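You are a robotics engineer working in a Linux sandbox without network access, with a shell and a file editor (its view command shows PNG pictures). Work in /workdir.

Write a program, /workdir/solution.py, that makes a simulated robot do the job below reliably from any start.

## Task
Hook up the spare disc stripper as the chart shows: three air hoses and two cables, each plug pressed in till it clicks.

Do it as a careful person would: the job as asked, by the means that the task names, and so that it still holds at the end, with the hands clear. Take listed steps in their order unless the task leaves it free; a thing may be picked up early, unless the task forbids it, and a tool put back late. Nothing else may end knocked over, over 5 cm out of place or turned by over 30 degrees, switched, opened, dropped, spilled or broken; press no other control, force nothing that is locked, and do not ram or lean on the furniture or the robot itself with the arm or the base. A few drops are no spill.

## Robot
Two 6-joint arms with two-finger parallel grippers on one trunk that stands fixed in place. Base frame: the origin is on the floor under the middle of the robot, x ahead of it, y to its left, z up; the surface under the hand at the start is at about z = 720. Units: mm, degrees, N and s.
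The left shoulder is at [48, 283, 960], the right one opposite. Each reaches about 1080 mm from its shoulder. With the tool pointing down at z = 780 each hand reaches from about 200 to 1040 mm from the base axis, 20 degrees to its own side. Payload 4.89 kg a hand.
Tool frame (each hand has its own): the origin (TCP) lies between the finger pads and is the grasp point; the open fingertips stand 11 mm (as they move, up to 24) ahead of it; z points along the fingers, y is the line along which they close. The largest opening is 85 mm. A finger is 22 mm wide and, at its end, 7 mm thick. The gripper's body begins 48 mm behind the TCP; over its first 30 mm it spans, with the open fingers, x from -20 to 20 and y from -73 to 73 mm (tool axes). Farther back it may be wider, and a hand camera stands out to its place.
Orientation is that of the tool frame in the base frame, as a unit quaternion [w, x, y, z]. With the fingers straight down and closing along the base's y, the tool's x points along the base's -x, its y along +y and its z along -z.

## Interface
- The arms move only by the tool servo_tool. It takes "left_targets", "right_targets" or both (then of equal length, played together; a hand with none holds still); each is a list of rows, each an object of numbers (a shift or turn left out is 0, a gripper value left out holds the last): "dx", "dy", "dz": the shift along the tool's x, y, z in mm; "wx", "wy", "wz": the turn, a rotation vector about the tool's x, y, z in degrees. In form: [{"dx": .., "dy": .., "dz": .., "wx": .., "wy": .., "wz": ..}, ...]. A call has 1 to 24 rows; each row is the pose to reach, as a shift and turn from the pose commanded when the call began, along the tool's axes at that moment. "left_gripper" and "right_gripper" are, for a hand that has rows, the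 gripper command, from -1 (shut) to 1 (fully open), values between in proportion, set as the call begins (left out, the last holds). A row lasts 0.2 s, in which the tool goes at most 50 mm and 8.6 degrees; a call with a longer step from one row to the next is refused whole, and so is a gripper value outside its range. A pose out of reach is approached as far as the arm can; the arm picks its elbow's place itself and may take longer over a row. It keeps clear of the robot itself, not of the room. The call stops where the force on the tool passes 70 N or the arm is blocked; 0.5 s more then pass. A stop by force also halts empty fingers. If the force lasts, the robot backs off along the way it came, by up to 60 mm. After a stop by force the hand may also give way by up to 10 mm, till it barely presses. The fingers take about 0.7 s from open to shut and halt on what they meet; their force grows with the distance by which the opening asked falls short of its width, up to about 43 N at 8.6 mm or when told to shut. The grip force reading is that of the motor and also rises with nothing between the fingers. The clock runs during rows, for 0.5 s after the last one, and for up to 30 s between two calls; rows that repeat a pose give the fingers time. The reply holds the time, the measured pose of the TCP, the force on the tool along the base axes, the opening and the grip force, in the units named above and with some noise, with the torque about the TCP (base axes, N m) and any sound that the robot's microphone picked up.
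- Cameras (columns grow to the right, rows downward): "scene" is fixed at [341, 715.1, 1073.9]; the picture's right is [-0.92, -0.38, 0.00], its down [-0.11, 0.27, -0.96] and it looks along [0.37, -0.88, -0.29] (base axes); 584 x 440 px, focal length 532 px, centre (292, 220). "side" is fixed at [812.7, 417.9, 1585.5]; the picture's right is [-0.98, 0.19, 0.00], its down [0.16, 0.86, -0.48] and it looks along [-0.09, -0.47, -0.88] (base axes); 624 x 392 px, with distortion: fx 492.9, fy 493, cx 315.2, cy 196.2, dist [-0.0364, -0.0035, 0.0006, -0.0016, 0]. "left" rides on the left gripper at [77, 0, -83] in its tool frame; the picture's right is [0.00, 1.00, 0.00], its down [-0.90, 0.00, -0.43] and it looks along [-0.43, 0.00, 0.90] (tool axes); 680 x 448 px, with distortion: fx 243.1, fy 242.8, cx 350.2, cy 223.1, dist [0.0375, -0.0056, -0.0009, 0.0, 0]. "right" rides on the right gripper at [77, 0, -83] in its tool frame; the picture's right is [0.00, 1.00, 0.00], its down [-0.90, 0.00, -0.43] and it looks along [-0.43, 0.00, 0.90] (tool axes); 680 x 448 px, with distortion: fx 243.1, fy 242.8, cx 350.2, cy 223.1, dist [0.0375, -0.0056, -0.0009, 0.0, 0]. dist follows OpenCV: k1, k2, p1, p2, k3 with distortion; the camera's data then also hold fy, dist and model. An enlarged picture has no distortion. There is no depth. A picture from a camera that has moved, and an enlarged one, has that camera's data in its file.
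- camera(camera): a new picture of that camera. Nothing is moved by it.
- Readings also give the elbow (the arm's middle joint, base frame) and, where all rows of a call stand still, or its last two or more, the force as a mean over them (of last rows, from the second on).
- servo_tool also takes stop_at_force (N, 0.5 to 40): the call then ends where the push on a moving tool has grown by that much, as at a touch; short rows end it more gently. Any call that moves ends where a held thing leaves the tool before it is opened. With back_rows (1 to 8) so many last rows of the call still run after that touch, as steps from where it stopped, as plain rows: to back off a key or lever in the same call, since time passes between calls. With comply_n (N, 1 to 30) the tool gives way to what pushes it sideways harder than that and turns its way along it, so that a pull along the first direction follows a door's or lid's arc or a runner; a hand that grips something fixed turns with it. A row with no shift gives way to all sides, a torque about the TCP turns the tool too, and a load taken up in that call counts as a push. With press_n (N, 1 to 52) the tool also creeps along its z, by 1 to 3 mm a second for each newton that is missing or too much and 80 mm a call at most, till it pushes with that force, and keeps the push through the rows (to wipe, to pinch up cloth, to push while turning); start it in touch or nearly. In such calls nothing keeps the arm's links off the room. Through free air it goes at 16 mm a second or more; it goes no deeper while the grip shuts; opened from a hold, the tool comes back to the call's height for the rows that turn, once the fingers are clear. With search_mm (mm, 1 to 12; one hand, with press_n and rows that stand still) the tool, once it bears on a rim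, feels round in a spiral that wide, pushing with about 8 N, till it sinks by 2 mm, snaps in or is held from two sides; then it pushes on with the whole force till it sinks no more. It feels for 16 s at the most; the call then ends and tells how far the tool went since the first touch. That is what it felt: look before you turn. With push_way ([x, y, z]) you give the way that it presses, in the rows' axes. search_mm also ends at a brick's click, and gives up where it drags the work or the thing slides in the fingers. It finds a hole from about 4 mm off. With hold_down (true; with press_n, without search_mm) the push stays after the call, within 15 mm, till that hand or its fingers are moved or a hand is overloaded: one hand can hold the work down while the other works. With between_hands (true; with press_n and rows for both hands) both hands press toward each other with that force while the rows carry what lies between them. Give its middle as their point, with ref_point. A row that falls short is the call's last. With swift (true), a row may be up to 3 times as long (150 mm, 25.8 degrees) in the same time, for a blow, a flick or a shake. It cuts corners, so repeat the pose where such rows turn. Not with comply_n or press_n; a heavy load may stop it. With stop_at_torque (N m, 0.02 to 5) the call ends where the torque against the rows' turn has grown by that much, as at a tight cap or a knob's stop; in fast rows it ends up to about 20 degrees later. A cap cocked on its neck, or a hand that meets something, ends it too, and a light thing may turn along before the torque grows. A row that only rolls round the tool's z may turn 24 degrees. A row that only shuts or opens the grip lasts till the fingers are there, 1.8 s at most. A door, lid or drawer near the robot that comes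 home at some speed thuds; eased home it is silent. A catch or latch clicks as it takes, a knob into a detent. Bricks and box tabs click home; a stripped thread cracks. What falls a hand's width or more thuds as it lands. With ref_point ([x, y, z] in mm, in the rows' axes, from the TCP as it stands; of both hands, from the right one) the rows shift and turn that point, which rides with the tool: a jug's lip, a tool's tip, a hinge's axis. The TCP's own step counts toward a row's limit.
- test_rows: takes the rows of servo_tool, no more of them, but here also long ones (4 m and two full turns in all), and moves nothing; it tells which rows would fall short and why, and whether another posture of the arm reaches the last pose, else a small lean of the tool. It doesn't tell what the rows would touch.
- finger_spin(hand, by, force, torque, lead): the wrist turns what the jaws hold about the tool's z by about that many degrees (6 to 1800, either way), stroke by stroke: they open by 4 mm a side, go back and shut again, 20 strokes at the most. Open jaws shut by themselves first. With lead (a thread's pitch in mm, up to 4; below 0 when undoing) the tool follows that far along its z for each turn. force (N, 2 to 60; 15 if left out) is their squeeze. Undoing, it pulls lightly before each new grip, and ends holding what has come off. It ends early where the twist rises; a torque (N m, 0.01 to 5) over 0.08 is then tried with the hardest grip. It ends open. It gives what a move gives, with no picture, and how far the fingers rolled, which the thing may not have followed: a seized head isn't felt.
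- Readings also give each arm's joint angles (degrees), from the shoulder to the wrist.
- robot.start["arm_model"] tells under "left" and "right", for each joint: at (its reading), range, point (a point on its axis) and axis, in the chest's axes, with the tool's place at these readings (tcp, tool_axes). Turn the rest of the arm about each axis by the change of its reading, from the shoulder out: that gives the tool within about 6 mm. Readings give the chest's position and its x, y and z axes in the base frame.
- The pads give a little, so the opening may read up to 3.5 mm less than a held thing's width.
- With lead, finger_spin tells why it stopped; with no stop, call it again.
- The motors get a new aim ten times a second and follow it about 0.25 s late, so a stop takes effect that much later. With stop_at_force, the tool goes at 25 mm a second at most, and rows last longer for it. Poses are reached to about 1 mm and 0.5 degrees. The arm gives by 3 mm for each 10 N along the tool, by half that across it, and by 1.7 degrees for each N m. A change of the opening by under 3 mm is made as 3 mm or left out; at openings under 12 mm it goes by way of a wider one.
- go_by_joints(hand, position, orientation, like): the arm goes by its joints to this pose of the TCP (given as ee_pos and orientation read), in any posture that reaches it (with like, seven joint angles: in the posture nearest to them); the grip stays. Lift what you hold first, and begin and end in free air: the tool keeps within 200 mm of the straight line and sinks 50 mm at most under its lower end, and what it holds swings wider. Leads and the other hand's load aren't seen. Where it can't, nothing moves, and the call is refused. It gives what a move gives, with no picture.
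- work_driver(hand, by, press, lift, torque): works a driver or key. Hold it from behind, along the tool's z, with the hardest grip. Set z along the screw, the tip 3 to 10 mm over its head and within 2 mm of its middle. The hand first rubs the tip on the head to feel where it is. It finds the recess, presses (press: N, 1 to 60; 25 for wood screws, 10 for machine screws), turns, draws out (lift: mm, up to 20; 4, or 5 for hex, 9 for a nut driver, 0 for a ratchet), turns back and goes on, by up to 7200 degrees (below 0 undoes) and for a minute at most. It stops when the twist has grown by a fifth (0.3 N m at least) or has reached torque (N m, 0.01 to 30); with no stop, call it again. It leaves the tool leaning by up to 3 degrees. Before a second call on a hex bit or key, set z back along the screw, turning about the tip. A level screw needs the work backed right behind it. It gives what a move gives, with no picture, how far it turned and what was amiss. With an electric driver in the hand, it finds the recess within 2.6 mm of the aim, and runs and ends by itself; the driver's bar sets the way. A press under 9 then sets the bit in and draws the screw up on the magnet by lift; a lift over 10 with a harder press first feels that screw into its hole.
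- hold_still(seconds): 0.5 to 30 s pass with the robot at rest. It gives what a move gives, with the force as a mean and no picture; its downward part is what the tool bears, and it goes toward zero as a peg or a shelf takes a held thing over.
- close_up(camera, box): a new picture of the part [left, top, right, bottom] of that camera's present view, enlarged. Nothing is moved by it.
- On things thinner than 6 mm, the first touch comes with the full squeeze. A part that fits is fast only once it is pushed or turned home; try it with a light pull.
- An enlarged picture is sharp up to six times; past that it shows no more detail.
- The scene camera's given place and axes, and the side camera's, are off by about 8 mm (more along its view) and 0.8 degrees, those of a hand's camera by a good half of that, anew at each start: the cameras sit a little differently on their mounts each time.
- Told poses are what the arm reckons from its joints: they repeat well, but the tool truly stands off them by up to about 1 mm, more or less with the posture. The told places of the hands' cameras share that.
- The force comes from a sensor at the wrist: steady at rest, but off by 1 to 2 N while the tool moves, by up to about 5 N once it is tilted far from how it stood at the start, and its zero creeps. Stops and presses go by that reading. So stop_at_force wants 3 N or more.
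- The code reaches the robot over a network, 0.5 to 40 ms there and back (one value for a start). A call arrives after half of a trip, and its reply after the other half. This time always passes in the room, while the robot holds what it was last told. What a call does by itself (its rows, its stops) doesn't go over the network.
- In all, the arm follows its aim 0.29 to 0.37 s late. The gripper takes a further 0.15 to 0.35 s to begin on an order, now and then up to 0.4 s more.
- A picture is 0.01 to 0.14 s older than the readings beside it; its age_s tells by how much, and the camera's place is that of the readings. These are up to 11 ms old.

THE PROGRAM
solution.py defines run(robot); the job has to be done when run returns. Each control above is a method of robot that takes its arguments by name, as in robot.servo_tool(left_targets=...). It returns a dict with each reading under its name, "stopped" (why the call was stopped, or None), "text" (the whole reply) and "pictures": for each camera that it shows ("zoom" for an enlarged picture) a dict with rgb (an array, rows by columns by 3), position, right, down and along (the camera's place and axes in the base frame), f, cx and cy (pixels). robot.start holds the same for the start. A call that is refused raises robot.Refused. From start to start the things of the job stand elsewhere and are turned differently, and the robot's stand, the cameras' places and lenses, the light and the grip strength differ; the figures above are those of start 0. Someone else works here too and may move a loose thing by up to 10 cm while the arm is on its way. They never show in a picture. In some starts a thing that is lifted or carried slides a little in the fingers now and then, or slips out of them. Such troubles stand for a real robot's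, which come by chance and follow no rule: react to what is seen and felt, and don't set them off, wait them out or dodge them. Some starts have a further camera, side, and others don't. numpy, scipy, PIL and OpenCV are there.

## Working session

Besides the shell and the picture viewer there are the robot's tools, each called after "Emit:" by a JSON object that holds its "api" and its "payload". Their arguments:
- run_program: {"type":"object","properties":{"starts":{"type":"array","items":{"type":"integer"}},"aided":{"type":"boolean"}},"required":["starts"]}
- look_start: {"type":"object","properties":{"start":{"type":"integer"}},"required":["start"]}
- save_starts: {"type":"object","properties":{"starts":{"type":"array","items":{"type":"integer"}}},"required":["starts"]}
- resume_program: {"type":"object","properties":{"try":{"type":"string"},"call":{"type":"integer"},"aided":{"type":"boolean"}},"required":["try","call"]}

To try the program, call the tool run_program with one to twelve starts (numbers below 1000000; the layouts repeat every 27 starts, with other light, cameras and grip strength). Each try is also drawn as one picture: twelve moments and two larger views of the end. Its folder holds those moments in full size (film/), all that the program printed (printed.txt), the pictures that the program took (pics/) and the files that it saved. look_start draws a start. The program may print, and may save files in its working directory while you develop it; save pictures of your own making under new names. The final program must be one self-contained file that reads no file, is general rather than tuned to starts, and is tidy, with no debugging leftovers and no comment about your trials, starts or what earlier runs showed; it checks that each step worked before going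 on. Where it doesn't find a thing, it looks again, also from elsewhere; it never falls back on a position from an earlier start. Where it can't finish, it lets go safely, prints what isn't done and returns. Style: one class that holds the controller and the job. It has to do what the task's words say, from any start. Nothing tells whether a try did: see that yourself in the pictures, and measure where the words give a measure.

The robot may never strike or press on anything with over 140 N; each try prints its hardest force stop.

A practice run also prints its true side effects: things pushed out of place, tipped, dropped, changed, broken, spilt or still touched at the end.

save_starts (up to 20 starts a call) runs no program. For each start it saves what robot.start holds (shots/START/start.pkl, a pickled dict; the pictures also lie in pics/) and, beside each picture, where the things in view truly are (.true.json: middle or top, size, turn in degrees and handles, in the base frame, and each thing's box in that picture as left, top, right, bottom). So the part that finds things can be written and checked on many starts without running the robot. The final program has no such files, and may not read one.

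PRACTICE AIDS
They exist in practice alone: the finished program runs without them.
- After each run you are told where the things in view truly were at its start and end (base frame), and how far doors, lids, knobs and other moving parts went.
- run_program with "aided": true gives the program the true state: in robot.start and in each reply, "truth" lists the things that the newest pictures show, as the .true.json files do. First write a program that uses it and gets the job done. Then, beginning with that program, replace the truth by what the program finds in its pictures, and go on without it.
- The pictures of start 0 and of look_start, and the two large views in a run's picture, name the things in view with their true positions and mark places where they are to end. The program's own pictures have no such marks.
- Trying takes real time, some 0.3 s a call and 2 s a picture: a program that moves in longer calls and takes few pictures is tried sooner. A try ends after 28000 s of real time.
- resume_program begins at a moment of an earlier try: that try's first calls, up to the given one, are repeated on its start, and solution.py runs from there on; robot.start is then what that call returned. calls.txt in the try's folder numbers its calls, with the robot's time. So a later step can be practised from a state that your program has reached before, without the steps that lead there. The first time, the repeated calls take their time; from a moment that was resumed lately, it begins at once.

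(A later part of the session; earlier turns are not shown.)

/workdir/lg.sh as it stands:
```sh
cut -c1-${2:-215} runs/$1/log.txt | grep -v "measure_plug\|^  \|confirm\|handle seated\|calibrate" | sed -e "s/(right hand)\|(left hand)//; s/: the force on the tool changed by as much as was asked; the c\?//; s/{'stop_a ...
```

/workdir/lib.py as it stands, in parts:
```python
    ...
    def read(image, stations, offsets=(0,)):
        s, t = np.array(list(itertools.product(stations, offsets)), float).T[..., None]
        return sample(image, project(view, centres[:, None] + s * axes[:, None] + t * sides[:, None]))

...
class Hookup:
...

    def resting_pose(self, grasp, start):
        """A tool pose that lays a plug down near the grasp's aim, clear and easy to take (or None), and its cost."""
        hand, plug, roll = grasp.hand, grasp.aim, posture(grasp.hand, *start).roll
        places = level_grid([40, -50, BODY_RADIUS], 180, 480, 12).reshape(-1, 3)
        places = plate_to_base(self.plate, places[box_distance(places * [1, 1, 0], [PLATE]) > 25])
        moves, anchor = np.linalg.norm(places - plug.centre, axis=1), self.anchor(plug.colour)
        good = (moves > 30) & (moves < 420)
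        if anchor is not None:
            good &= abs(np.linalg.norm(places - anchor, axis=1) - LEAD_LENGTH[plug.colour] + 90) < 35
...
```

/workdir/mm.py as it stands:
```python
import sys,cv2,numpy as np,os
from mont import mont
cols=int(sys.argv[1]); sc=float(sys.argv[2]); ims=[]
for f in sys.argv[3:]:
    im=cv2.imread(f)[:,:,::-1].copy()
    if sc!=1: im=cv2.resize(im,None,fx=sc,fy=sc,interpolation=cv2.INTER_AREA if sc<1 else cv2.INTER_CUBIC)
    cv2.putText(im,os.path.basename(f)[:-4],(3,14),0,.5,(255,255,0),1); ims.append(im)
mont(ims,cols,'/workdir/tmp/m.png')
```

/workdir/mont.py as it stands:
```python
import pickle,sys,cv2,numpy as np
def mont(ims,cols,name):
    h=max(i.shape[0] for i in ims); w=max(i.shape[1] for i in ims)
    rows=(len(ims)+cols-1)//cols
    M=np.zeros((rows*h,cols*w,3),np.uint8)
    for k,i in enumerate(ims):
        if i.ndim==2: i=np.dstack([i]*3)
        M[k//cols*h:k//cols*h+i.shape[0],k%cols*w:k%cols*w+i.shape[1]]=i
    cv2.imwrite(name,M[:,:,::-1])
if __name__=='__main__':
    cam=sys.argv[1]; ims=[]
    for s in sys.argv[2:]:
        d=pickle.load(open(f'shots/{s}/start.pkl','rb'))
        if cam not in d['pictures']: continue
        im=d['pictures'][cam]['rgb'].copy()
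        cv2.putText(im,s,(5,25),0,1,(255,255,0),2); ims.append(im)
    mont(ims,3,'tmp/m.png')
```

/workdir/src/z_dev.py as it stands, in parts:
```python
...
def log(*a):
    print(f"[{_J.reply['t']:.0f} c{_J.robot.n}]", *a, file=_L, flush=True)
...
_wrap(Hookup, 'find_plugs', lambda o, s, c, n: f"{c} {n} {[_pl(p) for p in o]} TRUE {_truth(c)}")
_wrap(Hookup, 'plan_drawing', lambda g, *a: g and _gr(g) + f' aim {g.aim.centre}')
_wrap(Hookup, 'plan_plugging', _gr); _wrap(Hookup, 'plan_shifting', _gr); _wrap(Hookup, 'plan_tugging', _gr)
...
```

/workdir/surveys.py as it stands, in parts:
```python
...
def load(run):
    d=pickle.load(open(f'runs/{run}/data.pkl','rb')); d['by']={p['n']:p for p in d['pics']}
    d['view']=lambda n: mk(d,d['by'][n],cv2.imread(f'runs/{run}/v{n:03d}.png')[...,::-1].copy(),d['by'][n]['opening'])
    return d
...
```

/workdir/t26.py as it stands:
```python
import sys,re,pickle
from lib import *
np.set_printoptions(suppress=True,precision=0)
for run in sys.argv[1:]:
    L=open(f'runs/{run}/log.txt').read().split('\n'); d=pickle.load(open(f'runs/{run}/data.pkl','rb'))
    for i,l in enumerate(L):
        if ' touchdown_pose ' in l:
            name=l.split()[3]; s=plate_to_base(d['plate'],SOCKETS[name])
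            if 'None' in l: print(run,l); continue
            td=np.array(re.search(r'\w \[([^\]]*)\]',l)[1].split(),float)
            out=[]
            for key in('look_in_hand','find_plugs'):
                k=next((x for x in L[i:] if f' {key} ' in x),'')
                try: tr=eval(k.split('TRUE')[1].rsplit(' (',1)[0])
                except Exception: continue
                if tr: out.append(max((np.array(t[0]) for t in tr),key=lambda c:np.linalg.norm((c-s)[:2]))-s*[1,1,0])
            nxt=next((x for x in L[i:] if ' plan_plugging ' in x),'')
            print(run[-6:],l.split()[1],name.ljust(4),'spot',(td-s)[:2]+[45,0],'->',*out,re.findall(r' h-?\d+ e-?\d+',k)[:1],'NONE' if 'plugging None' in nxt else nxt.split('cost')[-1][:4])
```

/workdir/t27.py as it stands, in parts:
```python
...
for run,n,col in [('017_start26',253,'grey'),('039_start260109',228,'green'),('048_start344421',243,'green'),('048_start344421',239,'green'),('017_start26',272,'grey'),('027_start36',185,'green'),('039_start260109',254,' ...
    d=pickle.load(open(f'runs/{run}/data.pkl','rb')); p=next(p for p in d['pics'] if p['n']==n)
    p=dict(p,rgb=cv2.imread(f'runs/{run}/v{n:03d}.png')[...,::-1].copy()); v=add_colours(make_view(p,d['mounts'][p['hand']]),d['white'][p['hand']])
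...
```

```bash
cd /workdir && R=$(ls runs | grep ^049_); python3 t26.py $R; python3 hic.py $R | grep -v "touchdown_pose\|plan_plugging None" | cut -c1-135
```

```text
260109 c39] P    spot [132. 258.] -> [218.   3. 728.] [250.   3. 728.] [' h-9 e0'] NONE
260109 c212] SHUT spot [ 173. -269.] -> [  86. -219.  728.] [  75. -223.  728.] [' h-97 e0'] NONE
260109 c343] B    spot [175. 268.] -> [130. 233. 773.] [130. 233. 728.] [' h-92 e0']  7 (
260109 c370] B    spot [175. 268.] -> [ 33. 253. 728.] [ 37. 262. 728.] [' h105 e0']  38 
260109 c444] OUT  spot [ 169. -295.] -> [ 173. -219.  728.] [ 218. -233.  728.] [' h-63 e0']  33 
260109 c519] IN   spot [ 173. -194.] -> [ 187. -120.  730.] [ 200. -139.  730.] [' h-50 e-14']  -4 
344421 c40] P    spot [ 171. -235.] -> [ 104. -182.  728.] [ 106. -196.  728.] [' h-76 e-0']  149
344421 c238] A    spot [ 160. -277.] -> [  75. -224.  728.] [  76. -236.  728.] [' h-104 e0'] NONE
344421 c340] B    spot [174. 268.] -> [ 62. 245. 728.] [ 23. 273. 728.] [' h136 e0']  35 
344421 c445] OUT  spot [170. 295.] -> [164. 211. 728.] [186. 253. 728.] [' h70 e0']  50 
344421 c520] IN   spot [174. 193.] -> [228.  14. 730.] [248.  14. 730.] [' h4 e-14']  15 
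428232 c38] AIR  spot [183. 225.] -> [247. 121. 730.] [280.  49. 728.] [' h3 e-0'] NONE
428232 c169] SHUT spot [175. 268.] -> [210. 160. 728.] [216. 158. 728.] [' h-5 e0'] NONE
428232 c284] OPEN spot [175. 268.] -> [142. 231. 728.] [160. 239. 728.] [' h84 e0']  -2 
428232 c360] OUT  spot [ 169. -295.] -> [ 165. -207.  728.] [ 197. -246.  728.] [' h-69 e0']  36 
428232 c434] IN   spot [174. 193.] -> [183.  98. 730.] [210. 116. 730.] [' h50 e-14']  7 (
449876 c40] P    spot [145. 251.] -> [242.  11. 728.] [242.   8. 728.] [' h-43 e0']  34 
449876 c115] A    spot [174. 268.] -> [  76. -370.  771.] [  77. -371.  728.] [' h100 e0'] NONE
449876 c172] SHUT spot [ 174. -268.] -> [  78. -237.  728.] [  77. -238.  728.] [' h-84 e0'] NONE
449876 c273] OPEN spot [ 174. -268.] -> [  54. -255.  728.] [  53. -258.  728.] [' h-109 e0']  61 
449876 c380] OUT  spot [ 170. -294.] -> [ 253. -144.  728.] [313. -56. 728.] [' h-25 e0'] NONE
449876 c415] OUT  spot [ 170. -294.] -> [ 265. -133.  728.] [313. -56. 728.] [' h-25 e0'] NONE
449876 c472] IN   spot [142. 218.] -> [185. 108. 730.] [200. 122. 730.] [' h54 e-15']  8 (
519944 c38] P    spot [146. 251.] -> [200. -79. 729.] [200. -91. 728.] [' h-86 e0']  66 
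519944 c114] A    spot [175. 268.] -> [223.  74. 728.] [242.  46. 728.] [' h-45 e0']  23 
519944 c189] OPEN spot [146. 285.] -> [ 80. 221. 728.] [ 80. 222. 728.] [' h118 e0']  9 (
519944 c324] OUT  spot [ 169. -295.] -> [ 168. -202.  728.] [ 173. -205.  728.] [' h-87 e0']  28 
519944 c403] IN   spot [175. 193.] -> [203.  83. 730.] [226.  98. 730.] [' h36 e-14']  4 (
845377 c39] P    spot [131. 258.] -> [253.  -7. 728.] [274.  37. 728.] [' h-4 e-0'] NONE
845377 c141] A    spot [ 175. -268.] -> [ 208. -164.  728.] [ 177. -225.  728.] [' h-87 e0']  69 
845377 c244] OPEN spot [174. 268.] -> [151. 187. 728.] [137. 193. 728.] [' h100 e0']  0 (
845377 c320] COIL spot [ 170. -294.] -> [ 105. -123.  728.] [ 145. -151.  728.] [' h-67 e0']  -2 
845377 c425] IN   spot [174. 193.] -> [205.  77. 730.] [229.  92. 730.] [' h33 e-14']  3 (
== 049_start260109
[110 c65] find_plugs blue 1 ['[950.1 124.8 727.9] h-9 e0'] TRUE [([698 124 763] 11 1) ([949 126 728] -99 90)] 
[110 c65] plan_shifting left [950.1 124.8 727.9] h-9 e0 -> None held [-11.1 0. 23.2] lean -75 wrist [0 0 1] open 22 cost 65 
[118 c73] servo left {'stop_at_force': 6} [933.5 128.2 754.2] [-0.4 0.3 1] open 22.4 row 6 (left hand)F; the c []
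[122 c76] servo left {} [932.8 128.1 774.7] [-0.3 -0.3 -1.2] open 0 row 3 (left hand): the held thing left the tool []
[123 c77] pick False open 0 
[132 c88] find_plugs blue 1 ['[951.2 121.1 727.9] h-21 e0'] TRUE [([698 124 763] 11 1) ([950 122 728] -111 90)] 
[132 c88] plan_shifting left [951.2 121.1 727.9] h-21 e0 -> None held [-11.1 0. 23.2] lean -75 wrist [0 0 1] open 22 cost 100 
[139 c96] servo left {'stop_at_force': 6} [935.7 127.3 753.1] [-0.4 0.3 0.5] open 21.6 row 6 (left hand)F; the c []
[152 c104] servo left {'stop_at_force': 5} [864.6 248.6 751.1] [1.1 -0.7 4.7] open 13.6 row 5 (left hand)F; the c []
[163 c115] find_plugs blue 1 ['[888.6 285.2 728.8] h50 e25'] TRUE [([698 124 763] 11 1) ([881 275 735] -47 113)] 
[163 c115] plan_shifting left [888.6 285.2 728.8] h50 e25 -> None held [16.4 0. 15.7] lean 120 wrist [-0.27 -0.32 0.91] open 22 cost 28
[177 c126] servo left {} [856.3 244.7 789.7] [-0.2 0 0.2] open 0 row 5 (left hand): the held thing left the tool []
[178 c127] pick False open 0 
[189 c138] find_plugs blue 1 ['[892.9 290.1 728.8] h47 e25'] TRUE [([698 124 763] 11 1) ([885 279 735] -49 113)] 
[189 c138] plan_shifting left [892.9 290.1 728.8] h47 e25 -> None held [16.4 0. 15.7] lean 120 wrist [-0.29 -0.31 0.9] open 22 cost 69 
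[212 c153] servo left {'stop_at_force': 5} [761.4 342.2 753.5] [0.8 -0.8 -0.9] open 15.2 row 4 (left hand)F; the c []
[341 c237] find_plugs red 1 ['[ 774.2 -305.8 727.9] h-97 e0'] TRUE [([774 -306 728] 173 90) ([698 -82 765] -180 0)] 
[341 c237] plan_shifting right [ 774.2 -305.8 727.9] h-97 e0 -> None held [-11.6 0. 21.5] lean -90 wrist [0 0 1] open 22 cost 63 
[430 c302] find_plugs green 2 ['[ 775. -124.7 727.9] h-89 e0' '[775.4 246.1 727.9] h96 e0'] TRUE [([775 247 728] -175 90) ([774 -124 72
[430 c302] plan_shifting left [775.4 246.1 727.9] h96 e0 -> None held [17.3 0. 19.7] lean 105 wrist [0 0 1] open 22 cost 29 
[479 c344] servo left {'stop_at_force': 8} [815.3 231.7 836.1] [0.1 -1.2 2.7] open 0 row 4 (left hand): the held thing left the tool []
[482 c345] haul FAILED 
[879 c590] END [] real 1038
== 049_start344421
[119 c74] servo left {'stop_at_force': 6} [799.4 45.4 759] [0.8 1.1 2.8] open 22.4 row 5 (left hand)F; the c []
[109 c66] plan_plugging left [803.9 26.1 727.9] h-76 e-0 -> AIR held [ 1.7 0. 27.5] lean 45 wrist [0 -0 1] open 22 cost 149 
[120 c75] pick False open 22.4 
[131 c86] find_plugs blue 1 ['[801. 19.7 727.9] h-81 e0'] TRUE [([801 20 728] -167 87) ([698 224 763] 176 1)] 
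[131 c86] plan_shifting left [801. 19.7 727.9] h-81 e0 -> None held [-11.1 0. 23.2] lean -75 wrist [0 0 1] open 22 cost 204 
[142 c94] servo left {'stop_at_force': 6} [799.1 35.9 761.7] [-0.5 0.6 0.5] open 21.6 row 4 (left hand)F; the c []
[143 c95] pick False open 21.6 
[154 c106] find_plugs blue 1 ['[801.3 19.6 727.9] h-81 e-0'] TRUE [([801 20 728] -168 88) ([698 224 763] 176 1)] 
[154 c106] plan_shifting None 
[157 c110] plan_tugging left [779.7 95. 728.1] h-68 e-12 -> None held [11.6 0. 23.2] lean 90 wrist [0.08 -0.2 0.98] open 28 cost 75 
[192 c124] servo left {'stop_at_force': 5} [603.1 54 753.5] [-0.3 0.3 1.6] open 2.4 row 5 (left hand)F; the c []
[204 c135] find_plugs blue 1 ['[602.6 137.3 727.9] h78 e0'] TRUE [([603 138 728] 168 90) ([698 223 763] 176 1)] 
[204 c135] plan_shifting left [602.6 137.3 727.9] h78 e0 -> None held [11.6 0. 21.5] lean 90 wrist [-0.09 0.02 1] open 22 cost 50 
[286 c197] find_plugs red 2 ['[775.4 -68.4 727.9] h-91 e0' '[771.8 302.5 727.9] h92 e0'] TRUE [([773 303 728] -178 90) ([775 -68 728] -
[286 c197] plan_shifting left [771.8 302.5 727.9] h92 e0 -> None held [11.6 0. 21.5] lean 90 wrist [0.09 0 1] open 22 cost 31 
[409 c264] find_plugs red 1 ['[774.2 -55.9 727.9] h-104 e0'] TRUE [([698 182 763] -11 1) ([774 -55 728] -14 90)] 
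[409 c264] plan_shifting None 
[412 c268] plan_tugging right [781.1 -25.1 727.8] h-108 e7 -> None held [11.6 0. 23.2] lean 90 wrist [0.12 0.08 0.99] open 17 cost 48 
[618 c404] find_plugs grey 2 ['[ 874.4 -161.6 727.9] h-102 e0' '[998.3 207.5 727.9] h66 e0'] TRUE [([999 208 728] 156 90) ([874 -161 72
[618 c404] plan_shifting right [ 874.4 -161.6 727.9] h-102 e0 -> None held [11.6 0. 17.5] lean 90 wrist [0 0 1] open 22 cost 15 
[862 c544] plan_shifting right [ 946.4 -135. 729.9] h4 e-14 -> None held [-5.4 0. 25.9] lean -60 wrist [0.25 0.02 0.97] open 22 cost 30
[951 c616] END [] real 1120
== 049_start428232
[113 c64] find_plugs blue 1 ['[957.5 348. 727.9] h3 e-0'] TRUE [([676 300 757] 16 0) ([957 349 728] -86 90)] 
[113 c64] plan_shifting left [957.5 348. 727.9] h3 e-0 -> None held [-11.6 0. 17.5] lean -90 wrist [0 0 1] open 22 cost 53 
[122 c72] servo left {'stop_at_force': 6} [945.8 348.2 754.4] [0.2 0.3 2] open 21.6 row 6 (left hand)F; the c []
[123 c73] pick False open 21.6 
[133 c84] find_plugs blue 1 ['[957.8 348.2 727.9] h3 e0'] TRUE [([676 300 757] 16 0) ([957 349 728] -86 90)] 
[133 c84] plan_shifting left [957.8 348.2 727.9] h3 e0 -> None held [-11.6 0. 17.5] lean -90 wrist [0 0 1] open 22 cost 107 
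[302 c195] find_plugs red 1 ['[915. 175.5 727.9] h-5 e0'] TRUE [([698 18 765] 16 2) ([914 176 728] -95 90)] 
[302 c195] plan_shifting left [915. 175.5 727.9] h-5 e0 -> None held [-11.6 0. 17.5] lean -90 wrist [0 0 1] open 22 cost 8 
[385 c271] find_plugs green 2 ['[800.2 32.5 727.9] h-98 e0'] TRUE [([820 404 728] 178 90) ([800 33 728] -7 90)] 
[721 c459] plan_shifting right [907.6 -32.5 729.4] h50 e-14 -> None held [-5.4 0. 25.9] lean -60 wrist [0.16 0.19 0.97] open 22 cost 37
[815 c535] END [] real 872
== 049_start449876
[171 c116] servo left {'stop_at_force': 8} [790.1 95.9 831.9] [1.3 -0.5 0.7] open 0 row 3 (left hand): the held thing left the tool []
[174 c117] haul FAILED 
[184 c129] find_plugs red 2 ['[778.1 132.4 727.9] h100 e0' '[ 774.9 -239. 727.9] h-90 e0'] TRUE [([778 133 728] -170 90) ([775 -239 728
[184 c129] plan_shifting right [ 774.9 -239. 727.9] h-90 e0 -> None held [11.6 0. 21.5] lean 90 wrist [0 0 1] open 22 cost 26 
[297 c197] find_plugs red 1 ['[ 775.6 -270.2 727.9] h-84 e0'] TRUE [([775 -270 728] -175 90) ([697 -32 765] 169 2)] 
[297 c197] plan_shifting left [ 775.6 -270.2 727.9] h-84 e0 -> None held [-1.5 0. 28.3] lean -60 wrist [0 0 1] open 22 cost 61 
[513 c338] find_plugs grey 2 ['[885.4 169.1 727.9] h109 e0' '[1004. -201.6 727.9] h-71 e0'] TRUE [([886 169 728] -161 90) ([1005 -202 7
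[513 c338] plan_shifting left [885.4 169.1 727.9] h109 e0 -> None held [11.6 0. 17.5] lean 90 wrist [0 0 1] open 22 cost 20 
[636 c406] find_plugs grey 1 ['[1010.3 -207.7 727.9] h-25 e0'] TRUE [([1011 -208 728] 65 90) ([698 -152 761] -16 0)] 
[636 c406] plan_shifting None 
[649 c414] servo right {} [681.1 -151.9 813.5] [1.6 -0.6 -2.8] open 15.2 None ['heard: pop']
[652 c415] unplug ('OUT') True 
[727 c446] inspect {} ['A' 'AIR' 'B' 'OPEN' 'OUT' 'P' 'SHUT'] 
[730 c453] find_plugs grey 1 ['[1010.8 -208. 727.9] h-25 e0'] TRUE [([1011 -208 728] 65 90) ([698 -152 761] -16 0)] 
[730 c453] plan_shifting None 
[806 c496] plan_shifting right [897.8 -76.2 729.5] h54 e-15 -> None held [-11.1 0. 23.2] lean -75 wrist [0.15 0.21 0.97] open 22 cost 3
[830 c512] servo right {'stop_at_force': 5} [868.9 -196.6 751.2] [1 -0.7 0.3] open 15.2 row 4 (right hand)F; the []
[893 c567] inspect {} ['A' 'AIR' 'B' 'EYE' 'IN' 'OPEN' 'OUT' 'P' 'SHUT'] 
[956 c632] END [] real 1119
== 049_start519944
[301 c184] servo left {'stop_at_force': 6} [801.8 -52.4 750] [-0.3 -0.2 1] open 21.6 row 6 (left hand)F; the c []
[377 c216] plan_plugging right [777.1 144.1 727.9] h118 e0 -> B held [ 1. 0. 28.2] lean 45 wrist [0 0 1] open 22 cost 9 
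[386 c221] pick False open 22 
[397 c232] plan_plugging right [777.1 144.6 727.9] h118 e0 -> B held [ 1. 0. 28.2] lean 45 wrist [0 0 1] open 22 cost 49 
[406 c237] pick False open 22.4 
[417 c248] find_plugs green 1 ['[777.2 144.2 727.9] h118 e0'] TRUE [([777 144 728] -152 90) ([698 -78 765] 153 0)] 
[417 c248] plan_shifting left [777.2 144.2 727.9] h118 e0 -> None held [11.1 0. 23.2] lean 75 wrist [0 0 1] open 22 cost 93 
[705 c427] plan_shifting right [ 922.2 -100.3 729.8] h36 e-14 -> None held [-5.4 0. 25.9] lean -60 wrist [0.2 0.15 0.97] open 22 cost 3
[804 c503] END [] real 965
== 049_start845377
[113 c65] find_plugs blue 1 ['[971. 211.1 727.9] h-4 e-0'] TRUE [([698 174 763] 1 1) ([972 211 728] -94 90)] 
[113 c65] plan_shifting left [971. 211.1 727.9] h-4 e-0 -> None held [-11.1 0. 23.2] lean -75 wrist [0 -0 1] open 22 cost 23 
[282 c175] servo left {'stop_at_force': 6} [873.6 -72.6 753.8] [-1 0.7 0.3] open 21.8 row 6 (left hand)F; the c []
[610 c383] find_plugs yellow 2 ['[ 887.3 -164.6 727.9] h-98 e0' '[931.2 142.4 727.9] h82 e0'] TRUE [([932 143 728] -44 90) ([887 -165 7
[610 c383] plan_shifting right [ 887.3 -164.6 727.9] h-98 e0 -> None held [11.6 0. 17.5] lean 90 wrist [0 0 1] open 22 cost 24 
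[724 c451] plan_shifting right [ 926.3 -106.2 729.6] h33 e-14 -> None held [-5.4 0. 25.9] lean -60 wrist [0.21 0.13 0.97] open 22 cost 
[818 c525] END [] real 921
```

```bash
cd /workdir && cat > t28.py <<'EOF'
import glob,re,pickle
from lib import *
for f in sorted(glob.glob('runs/0[1-3]*_start*/log.txt')):
    L=open(f).read().split('\n')
    for i,l in enumerate(L):
        if ' plan_drawing ' in l:
            try: py=pickle.load(open(f.replace('log.txt','data.pkl'),'rb'))['plate'][1]
            except Exception: py=0
            b=[x for x in L[:i] if ' find_plugs ' in x][-1]; j=next((j for j in range(i,len(L)) if ' find_plugs ' in L[j]),i)
            pp=[x for x in L[:i] if ' plan_plugging ' in x][-1]
            rest=[x for x in L[i:j] if 'resting_pose' in x]
            c=lambda s: re.sub(r'\.\d?|e-?\d+|[\'\[\],]|727 ?','',s.split('find_plugs')[1].split('TRUE')[0])
            print(f[5:-8],'py%.0f'%py,re.sub(' +',' ',c(b)+'| aim '+re.sub(r'\.\d?','',l.split('aim')[1].split('(')[0])+' rest '+(re.sub(r'\.\d?','',rest[-1].split('resting_pose')[1].split('(')[0]) if rest else '-')+' | '+c(L[j])))
EOF
python3 t28.py
```

```text
017_start26 py-50  green 2 805 -112 h-87 | aim [ 898 -342 728] rest [ 903 -362 749] | green 2 856 -5 h93 898 -372 h-79 
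027_start29 py50  grey 2 1016 281 h39 | aim [898 511 728] rest [915 469 751] cost 77 | grey 2 839 97 h-101 916 479 h74 
027_start36 py99  green 2 945 358 h48 | aim [898 588 728] rest [908 526 746] cost 130 | green 2 778 207 h-81 916 539 h47 
028_start28 py-50  red 2 800 -349 h-90 684 -23 761 h138 | aim [ 897 -579 728] rest [ 857 -568 746] cost 42 | red 2 789 -211 748 h92 849 -583 h-82 
028_start35 py50  blue 2 589 -22 h-92 | aim [ 568 -252 728] rest [ 567 -276 747 ] cost 39 | blue 2 575 46 h88 567 -295 h-85 
028_start43 py-1  green 2 741 13 735 h167 914 293 h66 | aim [898 523 728] rest [907 425 746] cost 172 | green 2 804 94 h-74 781 85 h-73 
032_start767585 py50  grey 2 755 382 h94 | aim [897 612 728] rest [908 484 746] cost 203 | grey 2 920 485 h-1 
032_start767585 py50  grey 2 920 485 h-1 | aim [897 715 728] rest [878 491 746] cost 320 | grey 2 892 483 h-38 743 215 h-85 
039_start260109 py-1  green 2 781 -155 h-98 854 209 h79 | aim [900 438 728 ] rest - | green 2 780 -158 h-97 866 203 h80 
039_start260109 py-1  green 2 780 -158 h-97 866 203 h80 | aim [899 433 728 ] rest [859 417 749] cost 51 | green 2 798 51 h-102 906 410 h74 
039_start344421 py99  green 2 829 396 h63 782 48 h-55 | aim [897 626 728] rest [907 526 746] cost 176 | green 2 
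039_start351838 py-50  red 2 782 -348 h-96 681 -28 761 h143 | aim [ 898 -578 728] rest [ 858 -569 751] cost 40 | red 2 790 -224 h104 832 -595 h-84 
039_start423509 py50  red 2 774 -118 h-90 810 252 h90 | aim [899 481 728] rest [858 466 746] cost 47 | red 2 791 107 h-98 857 473 h84 
039_start428232 py100  green 2 880 402 h60 775 53 h-80 | aim [899 632 728] rest - | green 2 775 53 h-83 948 365 h43 
039_start428232 py100  green 2 775 53 h-83 948 365 h43 | aim [899 595 728] rest [909 527 746] cost 132 | green 2 919 533 h28 773 205 h-97 
039_start449876 py50  grey 2 933 251 h40 775 -73 h-80 | aim [898 481 728 ] rest [859 467 745] cost 47 | grey 2 871 88 h-84 858 478 h87 
039_start519944 py50  green 2 772 -37 h-87 865 314 h67 | aim [899 544 728] rest - | green 2 772 -37 h-88 881 305 h65 
039_start519944 py50  green 2 772 -37 h-88 881 305 h65 | aim [899 535 728] rest - | green 2 772 -36 h-88 882 307 h66 
039_start845377 py50  green 2 776 304 h116 778 -25 h-66 | aim [897 534 728] rest [905 467 749] cost 126 | green 2 779 136 h-99 910 483 h66 
039_start845377 py50  grey 2 982 264 h36 | aim [897 494 728] rest [870 461 748] cost 57 | grey 2 801 97 h-104 869 480 h87 
```

```bash
cd /workdir && cp -r src src_049 && cp src_039/* src/ && : > dev.cfg && for r in 039_start519944 039_start260109 039_start428232; do sh lg.sh $r 190 | grep -v resting_pose | grep -A4 plan_drawing | cut -c1-175; done; python3 hic.py 039_start519944 | cut -c1-150
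```

```text
[340 c199] plan_drawing left [865. 314.6 727.9] h67 e-0 -> None held [-11.6 0. 17.5] lean -90 wrist [0 0 1] open 22 cost 11 aim [899.3 544.5 728.4] 
[353 c204] servo left F6 [873.9 300.4 756.4] [0.9 -1.2 2] open 22.4 stopped in row 6 []
[355 c205] pick False open 22.4 
[369 c224] find_plugs green 2 ['[772.6 -37.1 727.9] h-88 e0' '[881.2 305.4 727.9] h65 e0'] TRUE [([882 307 728] -25 90) ([773 -38 728] -178 90)] 
[369 c224] plan_plugging left [881.2 305.4 727.9] h65 e0 -> B held [ 1.7 0. 27.5] lean 45 wrist [0 0 1] open 22 cost 40 
[369 c224] plan_drawing left [881.2 305.4 727.9] h65 e0 -> None held [11.6 0. 17.5] lean 90 wrist [0 0 1] open 22 cost 22 aim [899.3 535.3 728.4] 
[384 c229] servo left F6 [876.9 296 754.3] [-0.4 0.1 2.4] open 22 stopped in row 6 []
[386 c230] pick False open 22 
[397 c239] find_plugs green 2 ['[772.6 -36.8 727.9] h-88 e-0' '[882.4 307.8 727.9] h66 e0'] TRUE [([882 307 728] -25 90) ([773 -38 728] -178 90)] 
[397 c239] plan_plugging None 
[224 c143] plan_drawing left [854.8 209. 727.9] h79 e0 -> None held [11.6 0. 17.5] lean 90 wrist [0 0 1] open 22 cost 8 aim [900. 438.9 728. ] 
[238 c149] pick False open 21.6 
[249 c159] find_plugs green 2 ['[ 780.4 -158.9 727.9] h-97 e0' '[866.6 203.5 727.9] h80 e0'] TRUE [([866 204 728] 170 90) ([780 -159 728] -7 90)] 
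[249 c159] plan_plugging left [866.6 203.5 727.9] h80 e0 -> B held [ 1.7 0. 27.5] lean 45 wrist [0 0 1] open 22 cost 53 
[249 c159] plan_drawing left [866.6 203.5 727.9] h80 e0 -> None held [11.6 0. 17.5] lean 90 wrist [0 0 1] open 22 cost 7 aim [899.9 433.4 728. ] 
[268 c167] pick True open 15.2 
[268 c168] look_in_hand [ 9.6 0.2 21.4] lean 86.3 open 15.2 base [866.3 200.9 768.9] tilt 86.5 TRUE [([866 203 772] 173 89) ([775 -152 728] -11 90)] 
[287 c173] lay_down done 
[291 c179] find_plugs green 2 ['[798.6 51.8 727.9] h-102 e-0' '[906.6 410. 727.9] h74 e-0'] TRUE [([905 410 728] -29 90) ([796 54 728] 174 90)] 
[269 c165] plan_drawing left [880.3 402.4 727.9] h60 e0 -> None held [-11.6 0. 17.5] lean -90 wrist [0 0 1] open 22 cost 33 aim [899.6 632.4 728.2] 
[280 c168] pick False open 21.9 
[295 c186] find_plugs green 2 ['[775.1 53.9 727.9] h-83 e0' '[948.6 365.6 727.9] h43 e0'] TRUE [([948 365 728] -47 90) ([775 54 728] -173 90)] 
[295 c186] plan_plugging left [948.6 365.6 727.9] h43 e0 -> B held [ 3.7 0. 26.9] lean 53 wrist [0 0 1] open 22 cost 40 
[295 c186] plan_drawing left [948.6 365.6 727.9] h43 e0 -> None held [-11.6 0. 17.5] lean -90 wrist [0 0 1] open 22 cost 11 aim [899.5 595.7 728.2] 
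[314 c194] pick True open 15.3 
[314 c195] look_in_hand [-10.4 -1.1 17.6] lean -90.7 open 15.3 base [949.1 364.8 772.6] tilt 91.1 TRUE [([948 365 773] -47 90) ([774 54 728] -179 90)] 
[330 c200] lay_down done 
[334 c206] find_plugs green 2 ['[919.6 533.6 727.9] h28 e0' '[773.6 205.7 727.9] h-97 e0'] TRUE [([919 533 728] -62 90) ([773 206 728] 173 90)] 
== 039_start519944
[72 c50] find_plugs blue 1 ['[600.8 -91. 727.9] h-111 e0'] TRUE [([698 174 763] 2 1) ([601 -92 728] 160 90)] 
[72 c50] plan_plugging None 
[72 c50] plan_shifting left [600.8 -91. 727.9] h-111 e0 -> None held [11.6 0. 21.5] lean 90 wrist [0 0 1] open 22 cost 62 
[88 c60] servo left {'stop_at_force': 8} [595.6 140.6 790.3] [0 -0.1 0] open 0 row 16 (left hand): the held thing left the tool []
[98 c60] haul FAILED 
[108 c67] find_plugs blue 1 ['[593.5 199.4 727.9] h128 e0'] TRUE [([698 174 763] 2 1) ([593 199 728] 39 89)] 
[108 c67] plan_plugging None 
[108 c67] plan_shifting left [593.5 199.4 727.9] h128 e0 -> None held [13.4 0. 18.7] lean 105 wrist [0 0 1] open 22 cost 28 
[131 c78] servo left {'stop_at_force': 5} [585.8 330.8 750.8] [0.5 0.4 0.2] open 15.2 row 5 (left hand)F; the c []
[246 c146] servo left {} [786 182.3 791.3] [0.2 -0.8 0] open 0 row 5 (left hand): the held thing left the tool []
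[232 c138] plan_plugging left [786. 203. 727.9] h90 e0 -> A held [ 1.7 0. 27.5] lean 45 wrist [0 -0 1] open 22 cost 7 
[248 c146] pick False open 0 
[260 c153] find_plugs red 1 ['[774.5 240.6 727.9] h92 e-0'] TRUE [([775 241 728] -178 90) ([698 -32 765] -166 1)] 
[260 c153] plan_plugging None 
[260 c153] plan_shifting left [774.5 240.6 727.9] h92 e-0 -> None held [11.6 0. 21.5] lean 90 wrist [-0 0 1] open 22 cost 36 
[340 c199] plan_drawing left [865. 314.6 727.9] h67 e-0 -> None held [-11.6 0. 17.5] lean -90 wrist [0 0 1] open 22 cost 11 aim [899.3 544.5 728.4] 
[353 c204] servo left {'stop_at_force': 6} [873.9 300.4 756.4] [0.9 -1.2 2] open 22.4 row 6 (left hand)F; the c []
[340 c199] plan_plugging left [865. 314.6 727.9] h67 e-0 -> B held [ 1.7 0. 27.5] lean 45 wrist [0 0 1] open 22 cost 30 
[355 c205] pick False open 22.4 
[369 c224] plan_drawing left [881.2 305.4 727.9] h65 e0 -> None held [11.6 0. 17.5] lean 90 wrist [0 0 1] open 22 cost 22 aim [899.3 535.3 728.4] 
[384 c229] servo left {'stop_at_force': 6} [876.9 296 754.3] [-0.4 0.1 2.4] open 22 row 6 (left hand)F; the c []
[369 c224] plan_plugging left [881.2 305.4 727.9] h65 e0 -> B held [ 1.7 0. 27.5] lean 45 wrist [0 0 1] open 22 cost 40 
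[386 c230] pick False open 22 
[397 c239] find_plugs green 2 ['[772.6 -36.8 727.9] h-88 e-0' '[882.4 307.8 727.9] h66 e0'] TRUE [([882 307 728] -25 90) ([773 -38 728] -178 90)] 
[397 c239] plan_plugging None 
[397 c239] plan_shifting left [882.4 307.8 727.9] h66 e0 -> None held [11.6 0. 17.5] lean 90 wrist [0 0 1] open 22 cost 105 
[410 c244] servo left {'stop_at_force': 6} [877.5 296.3 753.1] [0.3 -0.8 0.6] open 22 row 6 (left hand)F; the c []
[397 c239] plan_plugging None 
[413 c246] pick False open 0 
[425 c255] find_plugs green 2 ['[772.6 -37.1 727.9] h-88 e0' '[882.9 307.4 727.9] h66 e0'] TRUE [([882 306 728] -24 90) ([773 -38 728] -178 90)] 
[425 c255] plan_plugging None 
[425 c255] plan_shifting left [882.9 307.4 727.9] h66 e0 -> None held [11.6 0. 17.5] lean 90 wrist [0 0 1] open 22 cost 140 
[438 c260] servo left {'stop_at_force': 6} [878.3 295.2 752.7] [-0.6 -0.5 1.4] open 22.4 row 6 (left hand)F; the c []
[460 c275] find_plugs green 2 ['[773.9 -32.7 727.9] h-89 e-0' '[862.3 320.8 727.9] h70 e0'] TRUE [([861 320 728] -19 90) ([774 -34 728] -180 90)] 
[460 c275] plan_plugging None 
[460 c275] plan_shifting left [862.3 320.8 727.9] h70 e0 -> None held [11.6 0. 17.5] lean 90 wrist [0 0 1] open 22 cost 84 
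[501 c306] find_plugs green 2 ['[778.1 -33.4 727.9] h-86 e0'] TRUE [([813 329 728] -10 90) ([779 -34 728] -176 90)] 
[501 c306] find_plugs green 2 ['[778.1 -33.4 727.9] h-86 e0'] TRUE [([813 329 728] -10 90) ([779 -34 728] -176 90)] 
[501 c306] plan_plugging None 
[501 c306] plan_shifting None 
[505 c309] plan_tugging left [770.6 75. 741.1] h-91 e-8 -> None held [11.5 0. 12. ] lean 90 wrist [-0 -0.15 0.99] open 28 cost 48 
[514 c312] servo left {'stop_at_force': 9} [771.3 84.8 754.9] [-0.3 -0.9 2.8] open 28 row 14 (left hand)F; the []
[535 c316] servo left {'stop_at_force': 5} [822.2 85.7 749.1] [1.8 -0.2 2.3] open 3.2 row 5 (left hand)F; the c []
[843 c496] END [] real 1048
```

```bash
cd /workdir && python3 mm.py 4 0.6 $(ls runs/039_start519944/v{20[0-5],22[5-9],230,24[0-5],25[6-9],26[0-1],27[6-9],28[0-5]}.png 2>/dev/null) $(ls runs/039_start260109/v14[4-9].png runs/039_start428232/v16[6-8].png)
```

```text
(no output)
```

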